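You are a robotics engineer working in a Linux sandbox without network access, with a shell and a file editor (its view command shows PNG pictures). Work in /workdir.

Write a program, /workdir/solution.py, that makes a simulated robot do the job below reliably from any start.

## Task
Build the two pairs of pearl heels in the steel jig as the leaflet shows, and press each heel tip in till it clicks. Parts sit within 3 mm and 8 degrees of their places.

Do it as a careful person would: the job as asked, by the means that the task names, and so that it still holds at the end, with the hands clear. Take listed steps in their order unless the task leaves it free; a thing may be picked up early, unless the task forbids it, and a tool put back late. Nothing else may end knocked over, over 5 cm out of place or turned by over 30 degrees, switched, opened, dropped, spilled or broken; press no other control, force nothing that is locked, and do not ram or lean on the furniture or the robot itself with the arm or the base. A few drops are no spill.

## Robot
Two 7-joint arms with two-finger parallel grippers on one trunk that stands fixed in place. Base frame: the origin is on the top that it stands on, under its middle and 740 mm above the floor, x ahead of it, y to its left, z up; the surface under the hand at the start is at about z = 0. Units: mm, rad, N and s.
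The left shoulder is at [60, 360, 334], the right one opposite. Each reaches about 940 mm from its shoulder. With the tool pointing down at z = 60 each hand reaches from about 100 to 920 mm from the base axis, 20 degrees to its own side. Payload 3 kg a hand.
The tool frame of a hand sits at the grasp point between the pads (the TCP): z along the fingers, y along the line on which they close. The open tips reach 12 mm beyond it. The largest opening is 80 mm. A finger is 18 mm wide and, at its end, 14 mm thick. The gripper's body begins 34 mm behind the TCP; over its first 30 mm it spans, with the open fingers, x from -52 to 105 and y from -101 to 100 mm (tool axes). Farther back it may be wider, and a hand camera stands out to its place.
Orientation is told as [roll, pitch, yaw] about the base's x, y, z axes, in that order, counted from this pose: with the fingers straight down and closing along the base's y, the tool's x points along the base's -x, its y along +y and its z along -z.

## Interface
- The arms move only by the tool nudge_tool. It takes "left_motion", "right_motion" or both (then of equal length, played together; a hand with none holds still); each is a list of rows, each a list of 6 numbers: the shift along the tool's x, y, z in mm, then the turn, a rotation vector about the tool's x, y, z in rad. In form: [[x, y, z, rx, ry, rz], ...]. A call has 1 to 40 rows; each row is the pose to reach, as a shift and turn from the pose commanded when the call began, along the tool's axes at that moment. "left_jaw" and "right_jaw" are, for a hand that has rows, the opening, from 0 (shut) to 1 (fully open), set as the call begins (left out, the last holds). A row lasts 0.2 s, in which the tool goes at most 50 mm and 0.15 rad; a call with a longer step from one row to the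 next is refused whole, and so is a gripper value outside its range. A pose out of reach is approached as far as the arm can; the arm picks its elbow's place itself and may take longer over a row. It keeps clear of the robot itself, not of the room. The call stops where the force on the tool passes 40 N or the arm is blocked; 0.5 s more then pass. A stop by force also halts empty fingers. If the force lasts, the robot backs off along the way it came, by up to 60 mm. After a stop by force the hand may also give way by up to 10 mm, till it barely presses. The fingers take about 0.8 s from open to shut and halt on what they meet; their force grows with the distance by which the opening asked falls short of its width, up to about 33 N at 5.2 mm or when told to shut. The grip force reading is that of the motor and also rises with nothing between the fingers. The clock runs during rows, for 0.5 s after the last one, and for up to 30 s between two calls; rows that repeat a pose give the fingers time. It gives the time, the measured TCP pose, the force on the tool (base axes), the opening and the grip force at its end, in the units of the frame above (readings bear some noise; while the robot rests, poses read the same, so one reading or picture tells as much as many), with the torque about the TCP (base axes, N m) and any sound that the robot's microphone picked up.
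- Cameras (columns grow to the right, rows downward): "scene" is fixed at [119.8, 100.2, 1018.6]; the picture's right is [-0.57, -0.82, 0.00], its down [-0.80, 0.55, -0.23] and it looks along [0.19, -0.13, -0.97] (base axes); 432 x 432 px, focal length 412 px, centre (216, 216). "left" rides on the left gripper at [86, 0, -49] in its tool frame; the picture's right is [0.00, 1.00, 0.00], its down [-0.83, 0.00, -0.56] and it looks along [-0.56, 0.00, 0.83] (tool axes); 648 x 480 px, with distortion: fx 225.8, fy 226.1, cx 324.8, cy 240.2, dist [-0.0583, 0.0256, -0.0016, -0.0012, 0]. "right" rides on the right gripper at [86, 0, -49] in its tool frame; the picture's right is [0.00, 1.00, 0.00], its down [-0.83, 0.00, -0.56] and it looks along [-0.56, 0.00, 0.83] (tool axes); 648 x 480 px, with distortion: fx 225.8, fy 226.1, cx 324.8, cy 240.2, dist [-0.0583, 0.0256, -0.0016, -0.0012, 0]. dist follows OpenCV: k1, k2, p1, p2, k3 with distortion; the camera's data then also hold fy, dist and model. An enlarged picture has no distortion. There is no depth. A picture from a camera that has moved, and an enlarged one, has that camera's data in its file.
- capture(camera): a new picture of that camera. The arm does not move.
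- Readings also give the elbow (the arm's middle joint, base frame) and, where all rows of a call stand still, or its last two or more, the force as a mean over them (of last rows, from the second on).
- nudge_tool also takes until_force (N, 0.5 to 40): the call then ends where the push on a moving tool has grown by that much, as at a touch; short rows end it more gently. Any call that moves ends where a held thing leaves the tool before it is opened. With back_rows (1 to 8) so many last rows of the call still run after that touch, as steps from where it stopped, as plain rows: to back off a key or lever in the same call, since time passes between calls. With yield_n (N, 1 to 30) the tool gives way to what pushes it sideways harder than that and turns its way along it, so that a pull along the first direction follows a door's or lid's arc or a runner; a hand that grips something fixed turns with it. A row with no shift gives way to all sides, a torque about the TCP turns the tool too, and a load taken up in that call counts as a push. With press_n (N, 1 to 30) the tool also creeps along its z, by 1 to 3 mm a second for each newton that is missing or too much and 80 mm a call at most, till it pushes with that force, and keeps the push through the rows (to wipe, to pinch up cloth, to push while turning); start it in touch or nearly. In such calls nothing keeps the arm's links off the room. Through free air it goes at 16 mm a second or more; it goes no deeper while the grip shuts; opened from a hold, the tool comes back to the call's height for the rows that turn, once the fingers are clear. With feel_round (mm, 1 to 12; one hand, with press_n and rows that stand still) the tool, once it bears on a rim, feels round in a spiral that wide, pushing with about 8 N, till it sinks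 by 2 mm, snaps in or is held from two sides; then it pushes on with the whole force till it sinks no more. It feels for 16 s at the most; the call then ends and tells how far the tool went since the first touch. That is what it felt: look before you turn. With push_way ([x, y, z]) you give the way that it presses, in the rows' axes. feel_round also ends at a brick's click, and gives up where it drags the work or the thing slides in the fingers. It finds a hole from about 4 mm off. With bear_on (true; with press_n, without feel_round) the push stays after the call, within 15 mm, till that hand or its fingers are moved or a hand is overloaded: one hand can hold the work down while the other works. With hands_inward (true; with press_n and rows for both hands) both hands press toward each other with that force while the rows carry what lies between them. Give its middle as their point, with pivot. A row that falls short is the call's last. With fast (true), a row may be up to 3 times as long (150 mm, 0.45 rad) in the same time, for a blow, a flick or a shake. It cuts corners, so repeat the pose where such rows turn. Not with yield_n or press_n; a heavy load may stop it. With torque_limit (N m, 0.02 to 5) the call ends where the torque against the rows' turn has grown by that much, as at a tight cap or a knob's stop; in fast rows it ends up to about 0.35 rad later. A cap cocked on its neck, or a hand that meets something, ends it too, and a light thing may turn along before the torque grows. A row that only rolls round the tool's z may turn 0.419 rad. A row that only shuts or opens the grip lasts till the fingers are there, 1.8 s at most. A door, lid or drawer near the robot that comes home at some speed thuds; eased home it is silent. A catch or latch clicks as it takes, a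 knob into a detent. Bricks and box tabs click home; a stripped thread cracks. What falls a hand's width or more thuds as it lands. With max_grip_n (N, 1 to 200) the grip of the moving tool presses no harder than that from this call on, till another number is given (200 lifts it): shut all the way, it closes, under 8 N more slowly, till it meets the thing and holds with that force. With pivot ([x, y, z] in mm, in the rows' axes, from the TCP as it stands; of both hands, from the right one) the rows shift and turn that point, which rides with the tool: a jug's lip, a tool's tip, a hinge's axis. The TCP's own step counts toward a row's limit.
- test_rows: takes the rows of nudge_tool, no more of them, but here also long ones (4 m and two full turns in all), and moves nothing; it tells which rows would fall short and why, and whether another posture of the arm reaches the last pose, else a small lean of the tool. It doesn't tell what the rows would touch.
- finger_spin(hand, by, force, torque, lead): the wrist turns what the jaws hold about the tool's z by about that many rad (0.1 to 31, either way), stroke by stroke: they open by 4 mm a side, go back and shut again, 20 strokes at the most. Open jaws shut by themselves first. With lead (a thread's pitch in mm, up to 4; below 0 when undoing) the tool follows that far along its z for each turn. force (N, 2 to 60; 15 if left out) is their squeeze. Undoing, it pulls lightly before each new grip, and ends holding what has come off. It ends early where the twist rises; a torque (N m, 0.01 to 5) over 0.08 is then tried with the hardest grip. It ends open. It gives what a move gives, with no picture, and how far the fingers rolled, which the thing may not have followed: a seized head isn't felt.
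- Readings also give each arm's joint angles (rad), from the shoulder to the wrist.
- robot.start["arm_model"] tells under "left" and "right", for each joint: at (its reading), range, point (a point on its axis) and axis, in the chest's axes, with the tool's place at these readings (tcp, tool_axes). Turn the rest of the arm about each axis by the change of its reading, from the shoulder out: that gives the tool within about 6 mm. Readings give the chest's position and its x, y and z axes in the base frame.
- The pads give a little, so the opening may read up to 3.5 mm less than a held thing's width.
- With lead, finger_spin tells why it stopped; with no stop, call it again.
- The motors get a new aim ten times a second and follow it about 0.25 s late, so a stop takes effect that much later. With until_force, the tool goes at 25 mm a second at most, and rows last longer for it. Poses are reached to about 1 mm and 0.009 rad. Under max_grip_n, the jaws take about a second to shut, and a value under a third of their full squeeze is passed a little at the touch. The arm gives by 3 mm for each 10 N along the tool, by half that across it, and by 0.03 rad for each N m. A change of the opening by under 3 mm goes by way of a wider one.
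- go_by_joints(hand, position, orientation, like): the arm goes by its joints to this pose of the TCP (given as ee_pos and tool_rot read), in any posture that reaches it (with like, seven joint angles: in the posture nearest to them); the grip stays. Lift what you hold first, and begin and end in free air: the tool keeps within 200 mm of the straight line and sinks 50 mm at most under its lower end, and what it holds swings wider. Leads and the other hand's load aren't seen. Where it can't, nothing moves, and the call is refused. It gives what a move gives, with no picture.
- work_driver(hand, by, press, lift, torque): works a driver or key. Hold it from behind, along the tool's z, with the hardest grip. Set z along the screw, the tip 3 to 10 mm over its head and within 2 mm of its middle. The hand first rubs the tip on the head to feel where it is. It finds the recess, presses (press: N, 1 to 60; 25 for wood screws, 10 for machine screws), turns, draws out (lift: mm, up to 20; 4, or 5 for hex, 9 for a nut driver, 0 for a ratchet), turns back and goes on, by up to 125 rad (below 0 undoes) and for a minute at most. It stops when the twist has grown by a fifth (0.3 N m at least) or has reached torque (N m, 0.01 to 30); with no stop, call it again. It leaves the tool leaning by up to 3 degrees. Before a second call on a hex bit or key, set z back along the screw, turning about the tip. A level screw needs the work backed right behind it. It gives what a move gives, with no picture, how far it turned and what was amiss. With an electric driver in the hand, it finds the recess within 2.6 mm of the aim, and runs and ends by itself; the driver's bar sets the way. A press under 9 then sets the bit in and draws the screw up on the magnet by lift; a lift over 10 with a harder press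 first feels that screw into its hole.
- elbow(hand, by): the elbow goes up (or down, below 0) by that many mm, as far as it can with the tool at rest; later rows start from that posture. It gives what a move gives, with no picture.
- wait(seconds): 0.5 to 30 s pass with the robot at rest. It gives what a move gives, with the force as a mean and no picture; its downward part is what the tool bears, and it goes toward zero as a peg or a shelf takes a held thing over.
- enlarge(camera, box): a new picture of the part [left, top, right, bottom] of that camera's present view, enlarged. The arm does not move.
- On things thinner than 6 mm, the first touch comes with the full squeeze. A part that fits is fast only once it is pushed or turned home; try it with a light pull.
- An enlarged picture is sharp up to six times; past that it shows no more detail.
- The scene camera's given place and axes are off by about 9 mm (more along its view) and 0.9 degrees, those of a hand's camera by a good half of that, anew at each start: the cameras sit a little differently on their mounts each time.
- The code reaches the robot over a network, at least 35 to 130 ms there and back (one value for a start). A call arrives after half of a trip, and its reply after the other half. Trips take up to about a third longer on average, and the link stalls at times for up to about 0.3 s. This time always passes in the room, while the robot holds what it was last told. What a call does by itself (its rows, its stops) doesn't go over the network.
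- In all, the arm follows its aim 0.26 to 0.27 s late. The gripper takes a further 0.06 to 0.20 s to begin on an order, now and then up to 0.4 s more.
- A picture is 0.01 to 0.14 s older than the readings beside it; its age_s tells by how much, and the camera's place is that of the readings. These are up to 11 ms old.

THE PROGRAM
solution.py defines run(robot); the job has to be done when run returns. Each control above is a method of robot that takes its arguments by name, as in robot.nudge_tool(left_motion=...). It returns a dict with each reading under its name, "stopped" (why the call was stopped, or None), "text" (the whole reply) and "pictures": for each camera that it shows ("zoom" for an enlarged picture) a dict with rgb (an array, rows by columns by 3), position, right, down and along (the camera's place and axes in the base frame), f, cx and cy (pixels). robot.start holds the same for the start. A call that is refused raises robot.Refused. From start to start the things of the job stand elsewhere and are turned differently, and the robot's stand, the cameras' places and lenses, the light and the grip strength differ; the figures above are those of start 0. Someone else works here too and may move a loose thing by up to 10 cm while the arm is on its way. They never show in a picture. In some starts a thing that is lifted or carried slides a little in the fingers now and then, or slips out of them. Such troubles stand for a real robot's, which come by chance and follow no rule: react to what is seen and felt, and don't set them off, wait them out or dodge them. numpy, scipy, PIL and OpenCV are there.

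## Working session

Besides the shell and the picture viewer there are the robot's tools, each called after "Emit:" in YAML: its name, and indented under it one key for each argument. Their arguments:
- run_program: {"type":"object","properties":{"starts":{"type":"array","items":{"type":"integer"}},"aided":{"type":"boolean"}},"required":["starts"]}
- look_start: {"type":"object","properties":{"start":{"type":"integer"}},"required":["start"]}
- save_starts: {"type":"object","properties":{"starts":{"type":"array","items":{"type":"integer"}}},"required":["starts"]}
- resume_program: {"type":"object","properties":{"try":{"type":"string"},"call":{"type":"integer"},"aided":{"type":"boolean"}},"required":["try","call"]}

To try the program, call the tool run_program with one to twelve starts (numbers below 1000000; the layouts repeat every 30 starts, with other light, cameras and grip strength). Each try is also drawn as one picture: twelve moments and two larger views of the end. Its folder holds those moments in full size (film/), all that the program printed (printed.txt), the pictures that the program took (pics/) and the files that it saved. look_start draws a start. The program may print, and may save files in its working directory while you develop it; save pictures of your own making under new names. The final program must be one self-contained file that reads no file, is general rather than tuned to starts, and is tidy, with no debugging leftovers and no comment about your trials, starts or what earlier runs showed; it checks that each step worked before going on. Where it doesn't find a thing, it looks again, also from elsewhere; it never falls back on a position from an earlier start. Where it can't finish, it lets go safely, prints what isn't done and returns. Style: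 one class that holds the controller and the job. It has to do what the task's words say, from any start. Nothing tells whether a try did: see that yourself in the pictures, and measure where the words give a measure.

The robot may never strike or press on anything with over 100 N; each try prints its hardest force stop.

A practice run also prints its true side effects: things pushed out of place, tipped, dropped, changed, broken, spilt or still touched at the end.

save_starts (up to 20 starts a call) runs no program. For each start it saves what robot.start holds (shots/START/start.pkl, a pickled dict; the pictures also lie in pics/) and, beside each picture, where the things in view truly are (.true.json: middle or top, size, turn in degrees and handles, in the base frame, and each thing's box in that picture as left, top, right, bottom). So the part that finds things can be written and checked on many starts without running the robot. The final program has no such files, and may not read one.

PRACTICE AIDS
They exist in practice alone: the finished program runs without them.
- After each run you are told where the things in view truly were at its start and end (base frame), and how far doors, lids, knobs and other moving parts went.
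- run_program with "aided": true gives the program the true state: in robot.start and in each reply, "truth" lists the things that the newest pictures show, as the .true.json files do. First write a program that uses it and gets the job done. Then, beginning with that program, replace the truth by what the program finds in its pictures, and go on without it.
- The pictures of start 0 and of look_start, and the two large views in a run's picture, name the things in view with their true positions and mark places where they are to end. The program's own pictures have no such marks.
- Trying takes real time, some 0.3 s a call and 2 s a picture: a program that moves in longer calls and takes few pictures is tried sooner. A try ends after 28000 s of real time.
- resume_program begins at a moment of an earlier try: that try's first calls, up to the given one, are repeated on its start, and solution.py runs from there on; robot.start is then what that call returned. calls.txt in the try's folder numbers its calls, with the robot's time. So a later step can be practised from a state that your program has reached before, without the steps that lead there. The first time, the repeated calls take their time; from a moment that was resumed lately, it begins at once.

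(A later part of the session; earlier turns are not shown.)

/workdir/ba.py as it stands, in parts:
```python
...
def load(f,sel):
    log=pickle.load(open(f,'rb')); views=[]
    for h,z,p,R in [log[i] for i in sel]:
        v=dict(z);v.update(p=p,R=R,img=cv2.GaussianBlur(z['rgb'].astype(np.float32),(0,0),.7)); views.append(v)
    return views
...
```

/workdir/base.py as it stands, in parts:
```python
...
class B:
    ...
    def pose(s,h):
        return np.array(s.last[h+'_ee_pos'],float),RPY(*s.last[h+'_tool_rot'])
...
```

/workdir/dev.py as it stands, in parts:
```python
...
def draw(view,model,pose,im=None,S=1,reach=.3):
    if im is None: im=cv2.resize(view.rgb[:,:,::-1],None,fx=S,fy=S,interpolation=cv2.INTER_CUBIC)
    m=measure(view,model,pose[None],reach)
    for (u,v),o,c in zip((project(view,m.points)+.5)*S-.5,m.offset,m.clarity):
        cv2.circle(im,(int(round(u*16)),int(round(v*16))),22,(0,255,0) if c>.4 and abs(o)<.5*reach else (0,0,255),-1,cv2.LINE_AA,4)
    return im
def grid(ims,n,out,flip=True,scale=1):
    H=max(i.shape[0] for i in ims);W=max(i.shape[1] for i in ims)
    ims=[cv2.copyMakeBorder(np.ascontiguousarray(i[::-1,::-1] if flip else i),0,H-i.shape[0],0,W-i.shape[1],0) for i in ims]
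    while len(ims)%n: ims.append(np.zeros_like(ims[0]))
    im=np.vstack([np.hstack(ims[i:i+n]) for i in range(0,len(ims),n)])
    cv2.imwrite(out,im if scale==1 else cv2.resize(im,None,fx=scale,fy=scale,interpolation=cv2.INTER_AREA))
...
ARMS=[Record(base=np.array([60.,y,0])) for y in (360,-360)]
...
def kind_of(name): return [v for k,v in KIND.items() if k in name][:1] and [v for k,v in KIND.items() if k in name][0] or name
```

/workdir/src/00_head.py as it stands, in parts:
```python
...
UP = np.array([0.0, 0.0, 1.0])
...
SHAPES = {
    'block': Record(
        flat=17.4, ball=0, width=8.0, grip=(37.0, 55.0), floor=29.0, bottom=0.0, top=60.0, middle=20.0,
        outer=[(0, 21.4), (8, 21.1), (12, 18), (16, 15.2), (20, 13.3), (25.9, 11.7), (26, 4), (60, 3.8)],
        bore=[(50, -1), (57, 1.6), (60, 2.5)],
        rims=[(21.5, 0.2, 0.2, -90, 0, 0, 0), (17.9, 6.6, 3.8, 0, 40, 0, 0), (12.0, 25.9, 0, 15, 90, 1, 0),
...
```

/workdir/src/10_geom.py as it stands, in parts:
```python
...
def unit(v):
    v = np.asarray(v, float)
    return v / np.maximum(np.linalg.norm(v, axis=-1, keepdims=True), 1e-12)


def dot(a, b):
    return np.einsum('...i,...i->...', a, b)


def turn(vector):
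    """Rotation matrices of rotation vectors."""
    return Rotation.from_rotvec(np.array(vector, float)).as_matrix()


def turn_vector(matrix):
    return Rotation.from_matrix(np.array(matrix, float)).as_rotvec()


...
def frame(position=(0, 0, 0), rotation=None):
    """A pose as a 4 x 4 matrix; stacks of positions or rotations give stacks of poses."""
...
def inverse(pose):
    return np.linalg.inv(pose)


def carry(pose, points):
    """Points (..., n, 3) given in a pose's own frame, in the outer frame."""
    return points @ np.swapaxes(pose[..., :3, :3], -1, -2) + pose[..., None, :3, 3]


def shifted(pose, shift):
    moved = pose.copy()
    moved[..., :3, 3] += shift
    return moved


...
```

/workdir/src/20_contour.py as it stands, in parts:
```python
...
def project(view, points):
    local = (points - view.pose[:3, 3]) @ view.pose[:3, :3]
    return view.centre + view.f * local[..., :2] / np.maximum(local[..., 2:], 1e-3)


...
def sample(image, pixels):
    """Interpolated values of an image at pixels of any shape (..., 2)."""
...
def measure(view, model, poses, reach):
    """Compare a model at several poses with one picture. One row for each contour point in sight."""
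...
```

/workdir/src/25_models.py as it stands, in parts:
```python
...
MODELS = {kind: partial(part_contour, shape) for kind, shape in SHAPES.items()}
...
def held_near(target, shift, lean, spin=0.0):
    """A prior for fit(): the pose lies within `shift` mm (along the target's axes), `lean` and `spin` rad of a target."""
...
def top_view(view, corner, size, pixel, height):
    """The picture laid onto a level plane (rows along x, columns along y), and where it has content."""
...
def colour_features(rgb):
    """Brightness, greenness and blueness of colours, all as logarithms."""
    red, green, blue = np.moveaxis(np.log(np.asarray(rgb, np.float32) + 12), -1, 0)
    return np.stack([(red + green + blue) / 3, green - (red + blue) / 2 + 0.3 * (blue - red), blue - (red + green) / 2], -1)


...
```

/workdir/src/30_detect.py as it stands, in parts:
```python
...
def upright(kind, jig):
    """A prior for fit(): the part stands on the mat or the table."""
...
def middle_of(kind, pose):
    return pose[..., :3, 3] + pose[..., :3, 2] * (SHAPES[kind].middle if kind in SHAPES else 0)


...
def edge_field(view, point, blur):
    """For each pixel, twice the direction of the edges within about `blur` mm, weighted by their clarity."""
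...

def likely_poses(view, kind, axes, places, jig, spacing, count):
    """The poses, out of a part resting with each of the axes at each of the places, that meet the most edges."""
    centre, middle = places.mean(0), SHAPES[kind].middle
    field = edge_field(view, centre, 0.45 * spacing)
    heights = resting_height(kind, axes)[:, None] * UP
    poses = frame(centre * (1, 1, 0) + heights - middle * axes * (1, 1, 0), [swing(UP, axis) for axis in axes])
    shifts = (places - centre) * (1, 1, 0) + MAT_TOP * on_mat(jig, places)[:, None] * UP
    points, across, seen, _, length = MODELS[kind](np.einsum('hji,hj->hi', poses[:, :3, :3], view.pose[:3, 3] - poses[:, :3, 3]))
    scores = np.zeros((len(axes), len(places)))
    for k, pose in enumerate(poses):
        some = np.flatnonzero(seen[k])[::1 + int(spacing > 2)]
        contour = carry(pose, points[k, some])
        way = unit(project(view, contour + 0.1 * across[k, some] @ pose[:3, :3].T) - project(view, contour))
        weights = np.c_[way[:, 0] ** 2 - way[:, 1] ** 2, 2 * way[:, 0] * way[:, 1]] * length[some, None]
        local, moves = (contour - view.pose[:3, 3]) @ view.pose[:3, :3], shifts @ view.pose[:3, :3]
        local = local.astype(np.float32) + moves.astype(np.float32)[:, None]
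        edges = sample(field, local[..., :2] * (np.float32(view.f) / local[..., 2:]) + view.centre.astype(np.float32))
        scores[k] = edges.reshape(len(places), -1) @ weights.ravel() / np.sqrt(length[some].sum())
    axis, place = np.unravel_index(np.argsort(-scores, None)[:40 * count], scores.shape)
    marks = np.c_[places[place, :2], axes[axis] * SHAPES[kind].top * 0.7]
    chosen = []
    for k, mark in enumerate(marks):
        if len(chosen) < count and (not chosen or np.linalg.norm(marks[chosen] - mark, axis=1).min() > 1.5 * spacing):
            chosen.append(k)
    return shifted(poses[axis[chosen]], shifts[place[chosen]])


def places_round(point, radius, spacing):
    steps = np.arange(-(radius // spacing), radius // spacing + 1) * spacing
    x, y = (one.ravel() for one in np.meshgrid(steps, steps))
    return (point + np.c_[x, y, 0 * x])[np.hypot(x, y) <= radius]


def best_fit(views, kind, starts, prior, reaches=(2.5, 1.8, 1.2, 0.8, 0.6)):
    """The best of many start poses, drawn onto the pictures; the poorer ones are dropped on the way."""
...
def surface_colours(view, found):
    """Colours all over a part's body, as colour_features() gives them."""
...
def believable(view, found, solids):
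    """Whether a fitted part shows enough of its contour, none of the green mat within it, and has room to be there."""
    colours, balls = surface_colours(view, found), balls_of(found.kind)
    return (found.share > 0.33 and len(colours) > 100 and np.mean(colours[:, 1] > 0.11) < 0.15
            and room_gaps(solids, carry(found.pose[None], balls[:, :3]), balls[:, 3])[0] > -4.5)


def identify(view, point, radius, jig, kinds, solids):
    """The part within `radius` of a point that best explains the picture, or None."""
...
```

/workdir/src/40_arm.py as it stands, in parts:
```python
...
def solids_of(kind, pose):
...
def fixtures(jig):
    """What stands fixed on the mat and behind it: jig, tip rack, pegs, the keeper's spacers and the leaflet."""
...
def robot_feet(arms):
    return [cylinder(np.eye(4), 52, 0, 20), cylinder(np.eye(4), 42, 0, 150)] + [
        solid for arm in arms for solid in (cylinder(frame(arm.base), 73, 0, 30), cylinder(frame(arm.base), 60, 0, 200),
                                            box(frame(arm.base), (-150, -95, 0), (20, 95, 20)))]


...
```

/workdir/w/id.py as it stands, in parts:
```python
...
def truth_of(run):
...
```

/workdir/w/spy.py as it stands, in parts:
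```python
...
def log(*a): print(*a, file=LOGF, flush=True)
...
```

View /workdir/v/id46.png

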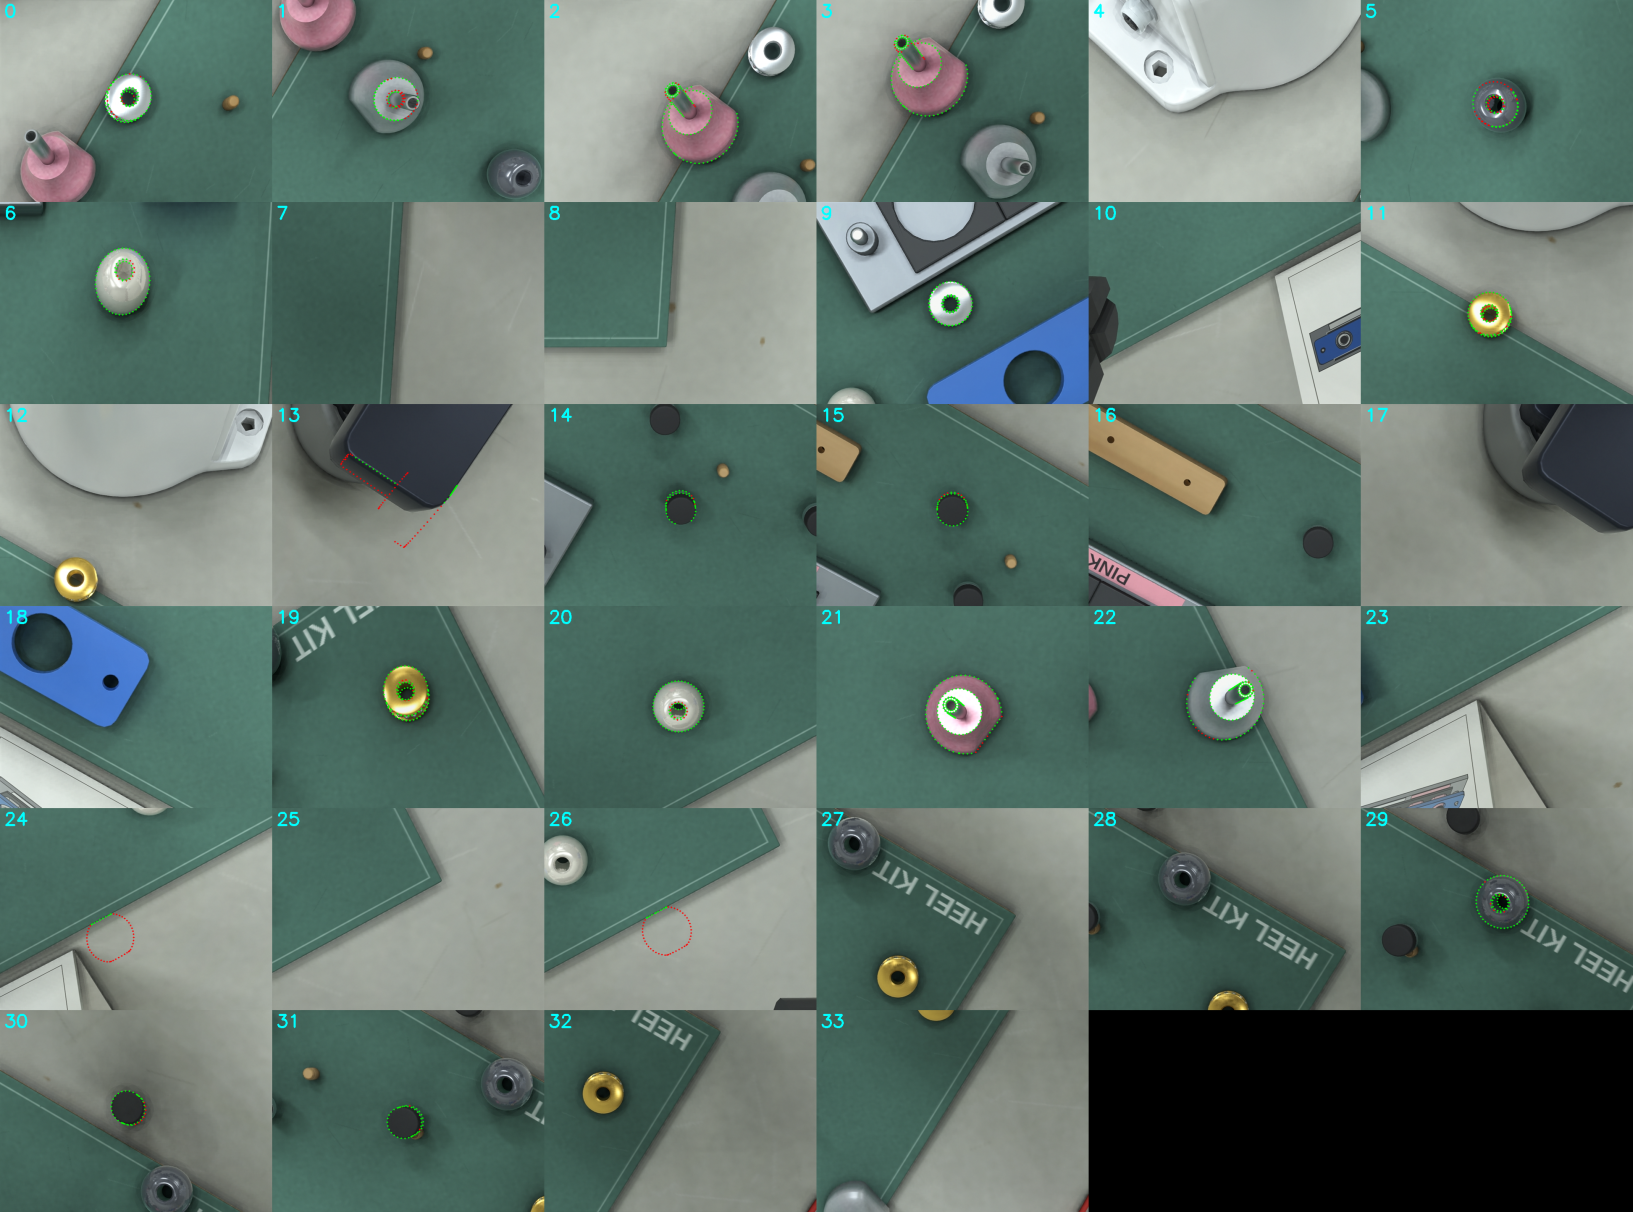

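View /workdir/v/id31.png

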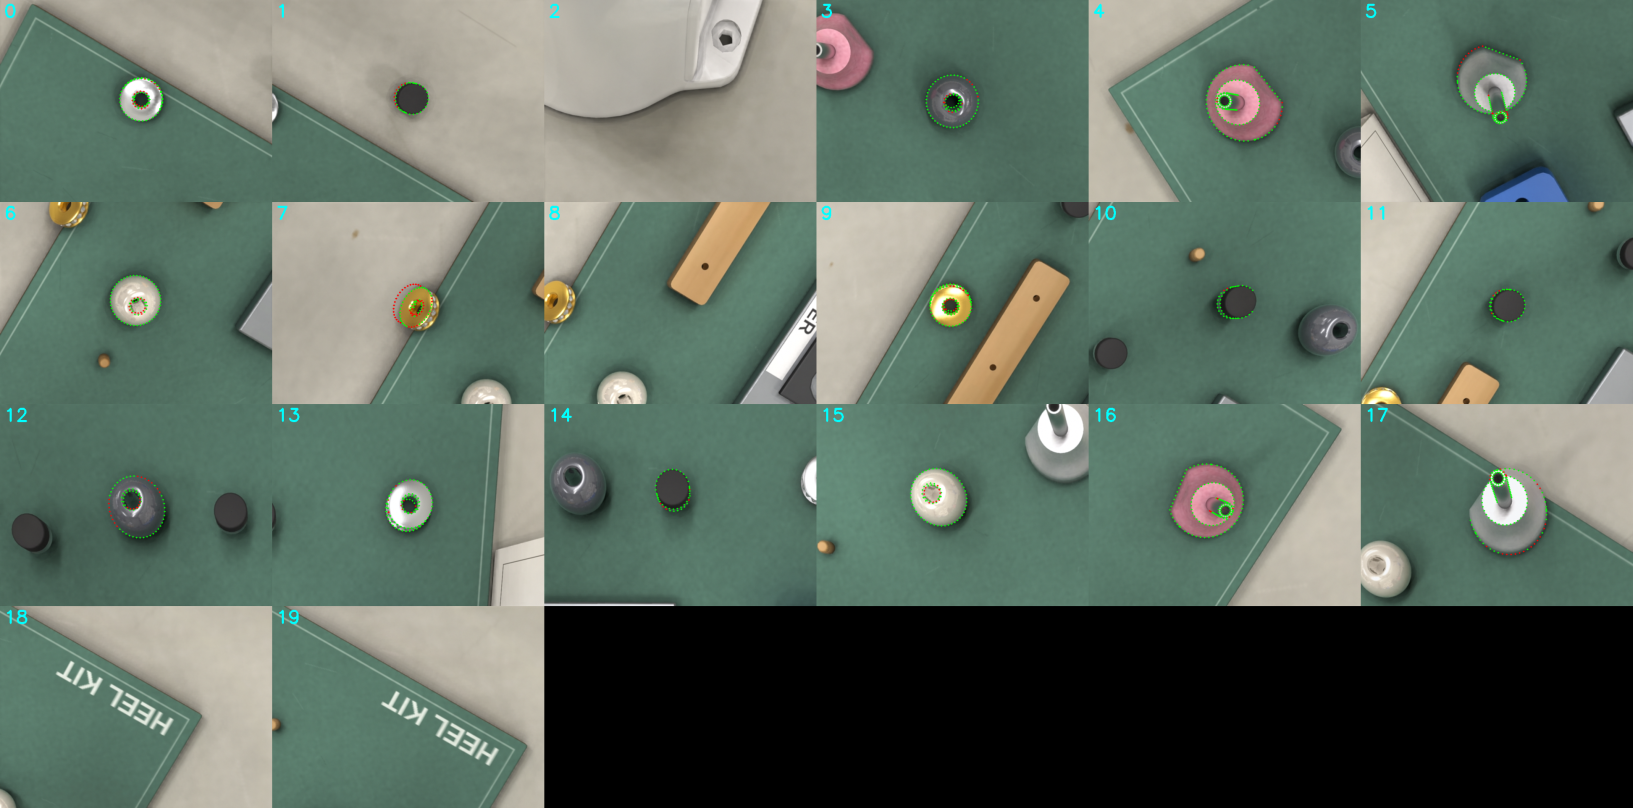

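```bash
cd /workdir && cat > w/a.py <<'EOF'
from dev import *
sys_path=__import__('sys').path.append('w')
from id import truth_of
for s in (31,45,37,34):
    d=pickle.load(open(f'runs/009_start{s}/log.pkl','rb'))
    print(s)
    for i,(k,h,v,t) in enumerate(d['log']):
        if t: print(i,[(x['name'][:4],x['centre']) for x in t if 'block' in x['name']])
for s,n,kind in ((46,1,'block'),(46,5,'pearl'),(34,5,'block'),(33,5,'pearl'),(31,7,'ring')):
    d,T=truth_of(f'runs/009_start{s}'); jig=d['jig']
    v=[v for k,h,v,t in d['log'] if k=='zoom'][n]
    f=best_fit([v], kind, likely_poses(v, kind, UP[None], places_round(v.spot, 26, 1.5), jig, 1.5, 4), upright(kind, jig))
    c=surface_colours(v,f); print(s,n,f.share,f.merit,f.pose[:3,3],np.percentile(c[:,1],[25,50,75,85,95]), np.median(colour_features(v.rgb)[...,1]))
EOF
./py w/a.py; grep -n -i "moved\|someone" runs/009_start31/*.txt | head
```

```text
31
0 [('pink', [475.0, 447.0, 39.0]), ('pink', [456.0, -268.0, 39.0]), ('silv', [446.0, -103.0, 39.0]), ('silv', [340.0, 505.0, 39.0])]
4 [('pink', [475.0, 447.0, 39.0]), ('pink', [456.0, -268.0, 39.0]), ('silv', [446.0, -103.0, 39.0]), ('silv', [340.0, 505.0, 39.0])]
8 [('pink', [475.0, 447.0, 39.0]), ('pink', [456.0, -268.0, 39.0]), ('silv', [446.0, -103.0, 39.0]), ('silv', [340.0, 505.0, 39.0])]
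9 [('pink', [475.0, 447.0, 39.0]), ('pink', [456.0, -268.0, 39.0]), ('silv', [446.0, -103.0, 39.0]), ('silv', [340.0, 505.0, 39.0])]
13 [('pink', [475.0, 447.0, 39.0]), ('pink', [456.0, -268.0, 39.0]), ('silv', [446.0, -103.0, 39.0]), ('silv', [340.0, 505.0, 39.0])]
17 [('pink', [475.0, 447.0, 39.0]), ('pink', [456.0, -268.0, 39.0]), ('silv', [446.0, -103.0, 39.0]), ('silv', [340.0, 505.0, 39.0])]
21 [('pink', [475.0, 447.0, 39.0]), ('pink', [456.0, -268.0, 39.0]), ('silv', [446.0, -103.0, 39.0]), ('silv', [340.0, 505.0, 39.0])]
25 [('pink', [475.0, 447.0, 39.0]), ('pink', [456.0, -268.0, 39.0]), ('silv', [446.0, -103.0, 39.0]), ('silv', [340.0, 505.0, 39.0])]
45
0 [('pink', [481.0, 289.0, 39.0]), ('pink', [314.0, -364.0, 39.0]), ('silv', [490.0, -249.0, 39.0]), ('silv', [435.0, 420.0, 39.0])]
6 [('pink', [481.0, 289.0, 39.0]), ('pink', [314.0, -364.0, 39.0]), ('silv', [490.0, -249.0, 39.0]), ('silv', [435.0, 420.0, 39.0])]
10 [('pink', [481.0, 289.0, 39.0]), ('pink', [314.0, -364.0, 39.0]), ('silv', [490.0, -249.0, 39.0]), ('silv', [435.0, 420.0, 39.0])]
12 [('pink', [481.0, 289.0, 39.0]), ('pink', [314.0, -364.0, 39.0]), ('silv', [490.0, -249.0, 39.0]), ('silv', [435.0, 420.0, 39.0])]
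18 [('pink', [481.0, 289.0, 39.0]), ('pink', [314.0, -364.0, 39.0]), ('silv', [490.0, -249.0, 39.0]), ('silv', [435.0, 420.0, 39.0])]
23 [('pink', [481.0, 289.0, 39.0]), ('pink', [314.0, -364.0, 39.0]), ('silv', [490.0, -249.0, 39.0]), ('silv', [435.0, 420.0, 39.0])]
24 [('pink', [481.0, 289.0, 39.0]), ('pink', [314.0, -364.0, 39.0]), ('silv', [490.0, -249.0, 39.0]), ('silv', [435.0, 420.0, 39.0])]
29 [('pink', [481.0, 289.0, 39.0]), ('pink', [314.0, -364.0, 39.0]), ('silv', [490.0, -249.0, 39.0]), ('silv', [435.0, 420.0, 39.0])]
37
0 [('pink', [246.0, 320.0, 39.0]), ('pink', [284.0, -310.0, 39.0]), ('silv', [428.0, -207.0, 39.0]), ('silv', [318.0, 336.0, 39.0])]
7 [('pink', [246.0, 320.0, 39.0]), ('pink', [284.0, -310.0, 39.0]), ('silv', [428.0, -207.0, 39.0]), ('silv', [318.0, 336.0, 39.0])]
11 [('pink', [246.0, 320.0, 39.0]), ('pink', [284.0, -310.0, 39.0]), ('silv', [428.0, -207.0, 39.0]), ('silv', [318.0, 336.0, 39.0])]
13 [('pink', [246.0, 320.0, 39.0]), ('pink', [284.0, -310.0, 39.0]), ('silv', [428.0, -207.0, 39.0]), ('silv', [318.0, 336.0, 39.0])]
14 [('pink', [246.0, 320.0, 39.0]), ('pink', [284.0, -310.0, 39.0]), ('silv', [428.0, -207.0, 39.0]), ('silv', [318.0, 336.0, 39.0])]
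18 [('pink', [246.0, 320.0, 39.0]), ('pink', [284.0, -310.0, 39.0]), ('silv', [428.0, -207.0, 39.0]), ('silv', [318.0, 336.0, 39.0])]
21 [('pink', [246.0, 320.0, 39.0]), ('pink', [284.0, -310.0, 39.0]), ('silv', [428.0, -207.0, 39.0]), ('silv', [318.0, 336.0, 39.0])]
24 [('pink', [246.0, 320.0, 39.0]), ('pink', [284.0, -310.0, 39.0]), ('silv', [428.0, -207.0, 39.0]), ('silv', [318.0, 336.0, 39.0])]
34
0 [('pink', [189.0, 345.0, 39.0]), ('pink', [146.0, -113.0, 30.0]), ('silv', [434.0, -110.0, 39.0]), ('silv', [364.0, 485.0, 39.0])]
6 [('pink', [189.0, 345.0, 39.0]), ('pink', [146.0, -113.0, 30.0]), ('silv', [434.0, -110.0, 39.0]), ('silv', [364.0, 485.0, 39.0])]
9 [('pink', [189.0, 345.0, 39.0]), ('pink', [146.0, -113.0, 30.0]), ('silv', [434.0, -110.0, 39.0]), ('silv', [364.0, 485.0, 39.0])]
11 [('pink', [189.0, 345.0, 39.0]), ('pink', [146.0, -113.0, 30.0]), ('silv', [434.0, -110.0, 39.0]), ('silv', [364.0, 485.0, 39.0])]
14 [('pink', [189.0, 345.0, 39.0]), ('pink', [146.0, -113.0, 30.0]), ('silv', [434.0, -110.0, 39.0]), ('silv', [364.0, 485.0, 39.0])]
20 [('pink', [189.0, 345.0, 39.0]), ('pink', [146.0, -113.0, 30.0]), ('silv', [434.0, -110.0, 39.0]), ('silv', [364.0, 485.0, 39.0])]
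22 [('pink', [189.0, 345.0, 39.0]), ('pink', [146.0, -113.0, 30.0]), ('silv', [434.0, -110.0, 39.0]), ('silv', [364.0, 485.0, 39.0])]
26 [('pink', [189.0, 345.0, 39.0]), ('pink', [146.0, -113.0, 30.0]), ('silv', [434.0, -110.0, 39.0]), ('silv', [364.0, 485.0, 39.0])]
46 1 0.8056438306524845 210.16128837690857 [ 240.30552582 -509.33381903    8.99731625] [0.04042908 0.05680134 0.09483015 0.11574906 0.12269898] 0.2951014
46 5 0.6785285537634419 74.91951002187952 [ 329.04741851 -509.83451191   22.00162142] [0.04363311 0.06508861 0.11501897 0.12581169 0.14084059] 0.30089778
34 5 0.779056409474196 196.7802080278361 [ 434.94083021 -110.59126731    9.00468612] [0.00971556 0.04997802 0.07540902 0.11817777 0.2111751 ] 0.25593233
33 5 0.6656132775049641 72.09458146408406 [ 363.35716532 -685.83146516   21.99852179] [0.04997554 0.05881562 0.11083975 0.12810726 0.13838663] 0.3036945
31 7 0.3126859794988044 25.925400654615565 [178.33132915 -33.50302816   3.75012256] [-0.026178   -0.01938995 -0.01154448  0.00689028  0.02701999] -0.0056214333
```

```bash
cd /workdir && python - <<'EOF'
s=open('src/30_detect.py').read()
s=s.replace("np.mean(colours[:, 1] > 0.11) < 0.15","np.mean(colours[:, 1] > 0.155) < 0.25")
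s=s.replace('''def likely_poses(''','''def edge_weights(view, points, across):
    """Twice the direction in which a contour is crossed in the picture, to be matched with edge_field()."""
    way = unit(project(view, points + 0.1 * across) - project(view, points))
    return np.c_[way[:, 0] ** 2 - way[:, 1] ** 2, 2 * way[:, 0] * way[:, 1]]


def support(view, kind, pose, blur):
    """How well the picture's edges follow a thing's contour: about 0 by chance, 1 at best."""
    found = measure(view, MODELS[kind], pose[None], blur)
    edges = sample(edge_field(view, pose[:3, 3], blur), project(view, found.points))
    return dot(edges, edge_weights(view, found.points, found.across)) @ found.length / max(found.length.sum(), 1)


def likely_poses(''')
s=s.replace('''        way = unit(project(view, contour + 0.1 * across[k, some] @ pose[:3, :3].T) - project(view, contour))
        weights = np.c_[way[:, 0] ** 2 - way[:, 1] ** 2, 2 * way[:, 0] * way[:, 1]] * length[some, None]
''','''        weights = edge_weights(view, contour, across[k, some] @ pose[:3, :3].T) * length[some, None]
''')
s+='''

def colour_of(view, found):
    brightness, green, blue = np.median(surface_colours(view, found), 0)
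    return {'block': 'pink' if green < -0.13 else 'silver', 'ring': 'gold' if blue < -0.4 else 'silver',
            'pearl': 'white' if blue < -0.04 else 'grey', 'tip': 'black'}[found.kind]


def locate_keeper(view, jig):
    """The keeper, fitted to the largest blue patch in front of the leaflet, or None."""
    corner, pixel = jig[:2, 3] - (200, 400), 2.0
    image, valid = top_view(view, corner, (385, 800), pixel, 27)
    blue = cv2.morphologyEx((valid & (colour_features(image)[..., 2] > 0.35)).astype(np.uint8), cv2.MORPH_OPEN, np.ones((2, 2)))
    _, labels, stats, _ = cv2.connectedComponentsWithStats(blue)
    areas = stats[1:, cv2.CC_STAT_AREA] * pixel ** 2
    if not len(areas) or areas.max() < 4000:
        return None
    cells = np.argwhere(labels == 1 + areas.argmax()) * pixel + corner
    along = np.linalg.eigh(np.cov(cells.T))[1][:, 1]
    axes = turn(UP * (np.arctan2(*(along * np.sign(along @ jig[:2, 1]))[::-1]) - np.pi / 2))
    local = cells @ axes[:2, :2]
    rough = frame(axes @ np.r_[(local.min(0) + local.max(0)) / 2, 25], axes)
    sight = unit(view.pose[:3, 3] - rough[:3, 3])
    starts = [shifted(rough, sight * rise + axes[:, 1] * y) for rise in (-12, 0, 12) for y in (-4, 0, 4)]
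    found = best_fit([view], 'keeper', starts, held_near(rough, 10, 0.1), (5, 3, 2, 1.2, 0.8))
    return found if found.share > 0.4 else None
'''
open('src/30_detect.py','w').write(s)
EOF
cat > w/a.py <<'EOF'
from dev import *
import sys
sys.path.append('w')
from id import truth_of
for s in sys.argv[1:]:
    d,T=truth_of(f'runs/009_start{s}'); jig=d['jig']
    v=[v for k,h,v,t in d['log'] if k=='keeper'][0]
    f=locate_keeper(v,jig); p=inverse(jig)@f.pose
    print('==',s,'keeper',np.round(p[:3,3],2),np.round(turn_vector(p[:3,:3]),4),round(f.share,2))
    last=None; out=[]
    for k,h,v,t in d['log']:
        if k=='survey': last=v
        if k!='zoom': continue
        f=identify(v,v.spot,26,jig,list(SHAPES),fixtures(jig)+solids_of('keeper',jig@frame((115,0,25)))+robot_feet(ARMS))
        if f is None: continue
        m=middle_of(f.kind,f.pose); dd=[np.linalg.norm(np.array(x['centre'])[:2]-m[:2]) for x in T]; x=T[int(np.argmin(dd))]
        ok=min(dd)<8 and kind_of(x['name'])==f.kind
        col=np.median(surface_colours(v,f),0); c=colour_of(v,f)
        out.append('%s %-5s %-6s sh %.2f su %.2f wide %.2f off %.2f  col %s %s'%('ok' if ok else 'XX',f.kind,c,f.share,support(v,f.kind,f.pose,.3),support(last,f.kind,f.pose,.8),support(last,f.kind,shifted(f.pose,(6,5,0)),.8),np.round(col,2),'' if not ok or c in x['name'] or c=='black' else 'WRONG COLOUR'))
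        v.blurs={}
    print('\n'.join('%s %s'%(o,s) for o in out))
EOF
export OMP_NUM_THREADS=1 OPENBLAS_NUM_THREADS=1; (./py w/a.py 31 33 34 37 > /tmp/a.txt 2>&1 &  ./py w/a.py 42 45 46 35 > /tmp/b.txt 2>&1; wait); cat /tmp/a.txt /tmp/b.txt > /tmp/c.txt; grep -v "^ok" /tmp/c.txt; grep WRONG /tmp/c.txt; grep "^ok" /tmp/c.txt | grep pearl | sort; grep "^ok" /tmp/c.txt | grep -v pearl | sort -k7 | head -8;  grep "^ok" /tmp/c.txt | sort -k9 | head -8; grep "^ok" /tmp/c.txt | sort -k11 | tail -3
```

```text
== 31 keeper [114.76   0.9   24.81] [-0.0092 -0.0995 -0.0049] 0.44
== 33 keeper [115.27  -0.14  25.53] [-0.0016  0.0069 -0.0012] 0.54
== 34 keeper [1.1475e+02 2.0000e-02 2.5380e+01] [-0.0033 -0.0223 -0.0006] 0.55
== 37 keeper [115.11   0.2   24.99] [ 0.0008 -0.0177 -0.0012] 0.78
XX pearl white  sh 0.37 su 0.36 wide 0.32 off 0.08  col [ 4.76  0.   -0.12]  37
XX tip   black  sh 0.79 su 0.74 wide 0.72 off 0.13  col [ 4.01  0.   -0.04]  37
== 42 keeper [115.89   0.21  25.57] [ 0.001  -0.0087 -0.0006] 0.61
XX pearl white  sh 0.37 su 0.33 wide 0.27 off 0.16  col [ 5.02  0.03 -0.06]  42
== 45 keeper [114.63  -0.32  24.73] [-0.0005 -0.0154  0.0001] 0.68
== 46 keeper [ 1.1492e+02 -2.0000e-02  2.5740e+01] [ 0.0006 -0.0096 -0.0003] 0.62
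XX block silver sh 0.34 su 0.30 wide 0.20 off 0.03  col [4.39 0.04 0.  ]  46
XX pearl white  sh 0.39 su 0.19 wide 0.22 off 0.24  col [ 5.12  0.04 -0.04]  46
XX pearl grey   sh 0.38 su 0.17 wide 0.14 off 0.22  col [ 5.16  0.04 -0.03]  46
== 35 keeper [115.43  -1.02  23.19] [ 0.0114 -0.1652  0.0022] 0.46
XX tip   black  sh 0.51 su 0.60 wide 0.46 off 0.07  col [ 4.16  0.02 -0.01]  35
ok pearl grey   sh 0.80 su 0.79 wide 0.82 off 0.11  col [ 5.3   0.04 -0.03] WRONG COLOUR 33
ok pearl grey   sh 0.76 su 0.89 wide 0.85 off 0.18  col [ 5.34  0.05 -0.03] WRONG COLOUR 33
ok pearl grey   sh 0.46 su 0.55 wide 0.64 off 0.10  col [4.59 0.05 0.07]  33
ok pearl grey   sh 0.49 su 0.49 wide 0.46 off 0.14  col [4.43 0.03 0.04]  35
ok pearl grey   sh 0.54 su 0.58 wide 0.67 off 0.07  col [4.48 0.04 0.04]  42
ok pearl grey   sh 0.60 su 0.57 wide 0.48 off 0.04  col [4.55 0.01 0.04]  31
ok pearl grey   sh 0.64 su 0.53 wide 0.50 off 0.10  col [4.42 0.02 0.03]  37
ok pearl grey   sh 0.64 su 0.57 wide 0.53 off 0.14  col [4.74 0.01 0.01]  34
ok pearl grey   sh 0.64 su 0.66 wide 0.56 off 0.10  col [4.41 0.03 0.02]  35
ok pearl grey   sh 0.66 su 0.60 wide 0.53 off 0.12  col [4.54 0.01 0.01]  37
ok pearl grey   sh 0.66 su 0.68 wide 0.50 off 0.21  col [4.6  0.01 0.04]  31
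ok pearl grey   sh 0.67 su 0.71 wide 0.50 off 0.15  col [4.64 0.06 0.11]  33
ok pearl grey   sh 0.68 su 0.55 wide 0.42 off 0.17  col [4.62 0.07 0.1 ]  46
ok pearl grey   sh 0.68 su 0.65 wide 0.50 off 0.12  col [4.59 0.05 0.06]  42
ok pearl grey   sh 0.70 su 0.64 wide 0.50 off 0.15  col [4.55 0.03 0.02]  45
ok pearl grey   sh 0.72 su 0.53 wide 0.47 off 0.06  col [4.59 0.04 0.03]  45
ok pearl grey   sh 0.72 su 0.61 wide 0.54 off 0.19  col [4.74 0.01 0.01]  34
ok pearl grey   sh 0.76 su 0.89 wide 0.85 off 0.18  col [ 5.34  0.05 -0.03] WRONG COLOUR 33
ok pearl grey   sh 0.78 su 0.69 wide 0.52 off 0.10  col [4.46 0.05 0.07]  46
ok pearl grey   sh 0.80 su 0.79 wide 0.82 off 0.11  col [ 5.3   0.04 -0.03] WRONG COLOUR 33
ok pearl white  sh 0.71 su 0.63 wide 0.43 off 0.15  col [ 4.92  0.   -0.13]  35
ok pearl white  sh 0.71 su 0.75 wide 0.59 off 0.04  col [ 4.95  0.01 -0.12]  35
ok pearl white  sh 0.74 su 0.61 wide 0.66 off 0.05  col [ 5.11  0.01 -0.12]  45
ok pearl white  sh 0.75 su 0.74 wide 0.79 off 0.21  col [ 5.27 -0.01 -0.1 ]  31
ok pearl white  sh 0.77 su 0.69 wide 0.77 off 0.07  col [ 5.05 -0.01 -0.12]  37
ok pearl white  sh 0.77 su 0.73 wide 0.83 off 0.18  col [ 5.32 -0.01 -0.1 ]  31
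ok pearl white  sh 0.77 su 0.85 wide 0.82 off 0.14  col [ 5.18  0.03 -0.04]  46
ok pearl white  sh 0.79 su 0.70 wide 0.65 off 0.06  col [ 5.04  0.02 -0.1 ]  42
ok pearl white  sh 0.79 su 0.71 wide 0.78 off 0.20  col [ 5.39 -0.   -0.13]  34
ok pearl white  sh 0.80 su 0.73 wide 0.67 off 0.07  col [ 5.19  0.02 -0.09]  42
ok pearl white  sh 0.81 su 0.75 wide 0.83 off 0.13  col [ 5.3   0.01 -0.1 ]  45
ok pearl white  sh 0.81 su 0.80 wide 0.85 off 0.16  col [ 5.37 -0.01 -0.13]  34
ok pearl white  sh 0.82 su 0.77 wide 0.85 off 0.08  col [ 5.24  0.03 -0.05]  46
ok pearl white  sh 0.83 su 0.76 wide 0.78 off 0.11  col [ 5.11 -0.   -0.11]  37
ok ring  gold   sh 0.37 su 0.37 wide 0.43 off 0.21  col [ 4.81 -0.03 -0.86]  31
ok block pink   sh 0.59 su 0.46 wide 0.39 off 0.09  col [ 5.06 -0.31 -0.16]  34
ok block pink   sh 0.60 su 0.47 wide 0.39 off 0.09  col [ 5.09 -0.31 -0.16]  34
ok block silver sh 0.58 su 0.49 wide 0.51 off 0.19  col [5.01 0.05 0.02]  33
ok block silver sh 0.57 su 0.49 wide 0.51 off 0.19  col [5.11 0.05 0.02]  33
ok block silver sh 0.58 su 0.60 wide 0.48 off 0.22  col [ 4.6   0.03 -0.04]  35
ok tip   black  sh 0.65 su 0.61 wide 0.42 off 0.18  col [ 4.03  0.   -0.02]  35
ok block silver sh 0.68 su 0.61 wide 0.52 off 0.17  col [ 4.96  0.03 -0.03]  35
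ok block pink   sh 0.59 su 0.46 wide 0.39 off 0.09  col [ 5.06 -0.31 -0.16]  34
ok block pink   sh 0.60 su 0.47 wide 0.39 off 0.09  col [ 5.09 -0.31 -0.16]  34
ok pearl grey   sh 0.68 su 0.55 wide 0.42 off 0.17  col [4.62 0.07 0.1 ]  46
ok tip   black  sh 0.65 su 0.61 wide 0.42 off 0.18  col [ 4.03  0.   -0.02]  35
ok pearl white  sh 0.71 su 0.63 wide 0.43 off 0.15  col [ 4.92  0.   -0.13]  35
ok ring  gold   sh 0.37 su 0.37 wide 0.43 off 0.21  col [ 4.81 -0.03 -0.86]  31
ok pearl grey   sh 0.49 su 0.49 wide 0.46 off 0.14  col [4.43 0.03 0.04]  35
ok pearl grey   sh 0.72 su 0.53 wide 0.47 off 0.06  col [4.59 0.04 0.03]  45
ok ring  silver sh 0.77 su 0.83 wide 0.80 off 0.31  col [5.09 0.04 0.  ]  42
ok block pink   sh 0.80 su 0.81 wide 0.76 off 0.33  col [ 4.83 -0.24 -0.1 ]  35
ok tip   black  sh 0.76 su 0.69 wide 0.53 off 0.36  col [4.11 0.04 0.05]  46
```

```bash
cd /workdir && cat > w/a.py <<'EOF'
from dev import *
ims=[]
for s in (31,33,34,35,37,42,45,46):
    d=pickle.load(open(f'runs/009_start{s}/log.pkl','rb')); jig=d['jig']
    v=[v for k,h,v,t in d['log'] if k=='keeper'][0]
    c=colour_features(v.rgb).reshape(-1,3); print(s,'mat',np.median(c[c[:,1]>.13],0).round(2))
    if s in (31,35): 
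        im=draw(v,MODELS['keeper'],jig@frame((115,0,25)),S=2,reach=.8)
        px=project(v,carry(jig,np.array([(70,-170,25),(160,170,25),(70,170,25),(160,-170,25)])))*2
        a=np.maximum(px.min(0).astype(int),0);b=px.max(0).astype(int); ims.append(im[a[1]:b[1],a[0]:b[0]])
grid(ims,2,'v/a.png',flip=False)
EOF
./py w/a.py
```

```text
31 mat [4.69 0.25 0.03]
33 mat [4.77 0.3  0.09]
34 mat [ 4.72  0.26 -0.  ]
35 mat [4.48 0.27 0.03]
37 mat [4.6  0.26 0.01]
42 mat [4.66 0.29 0.05]
45 mat [4.76 0.28 0.02]
46 mat [4.71 0.3  0.09]
```

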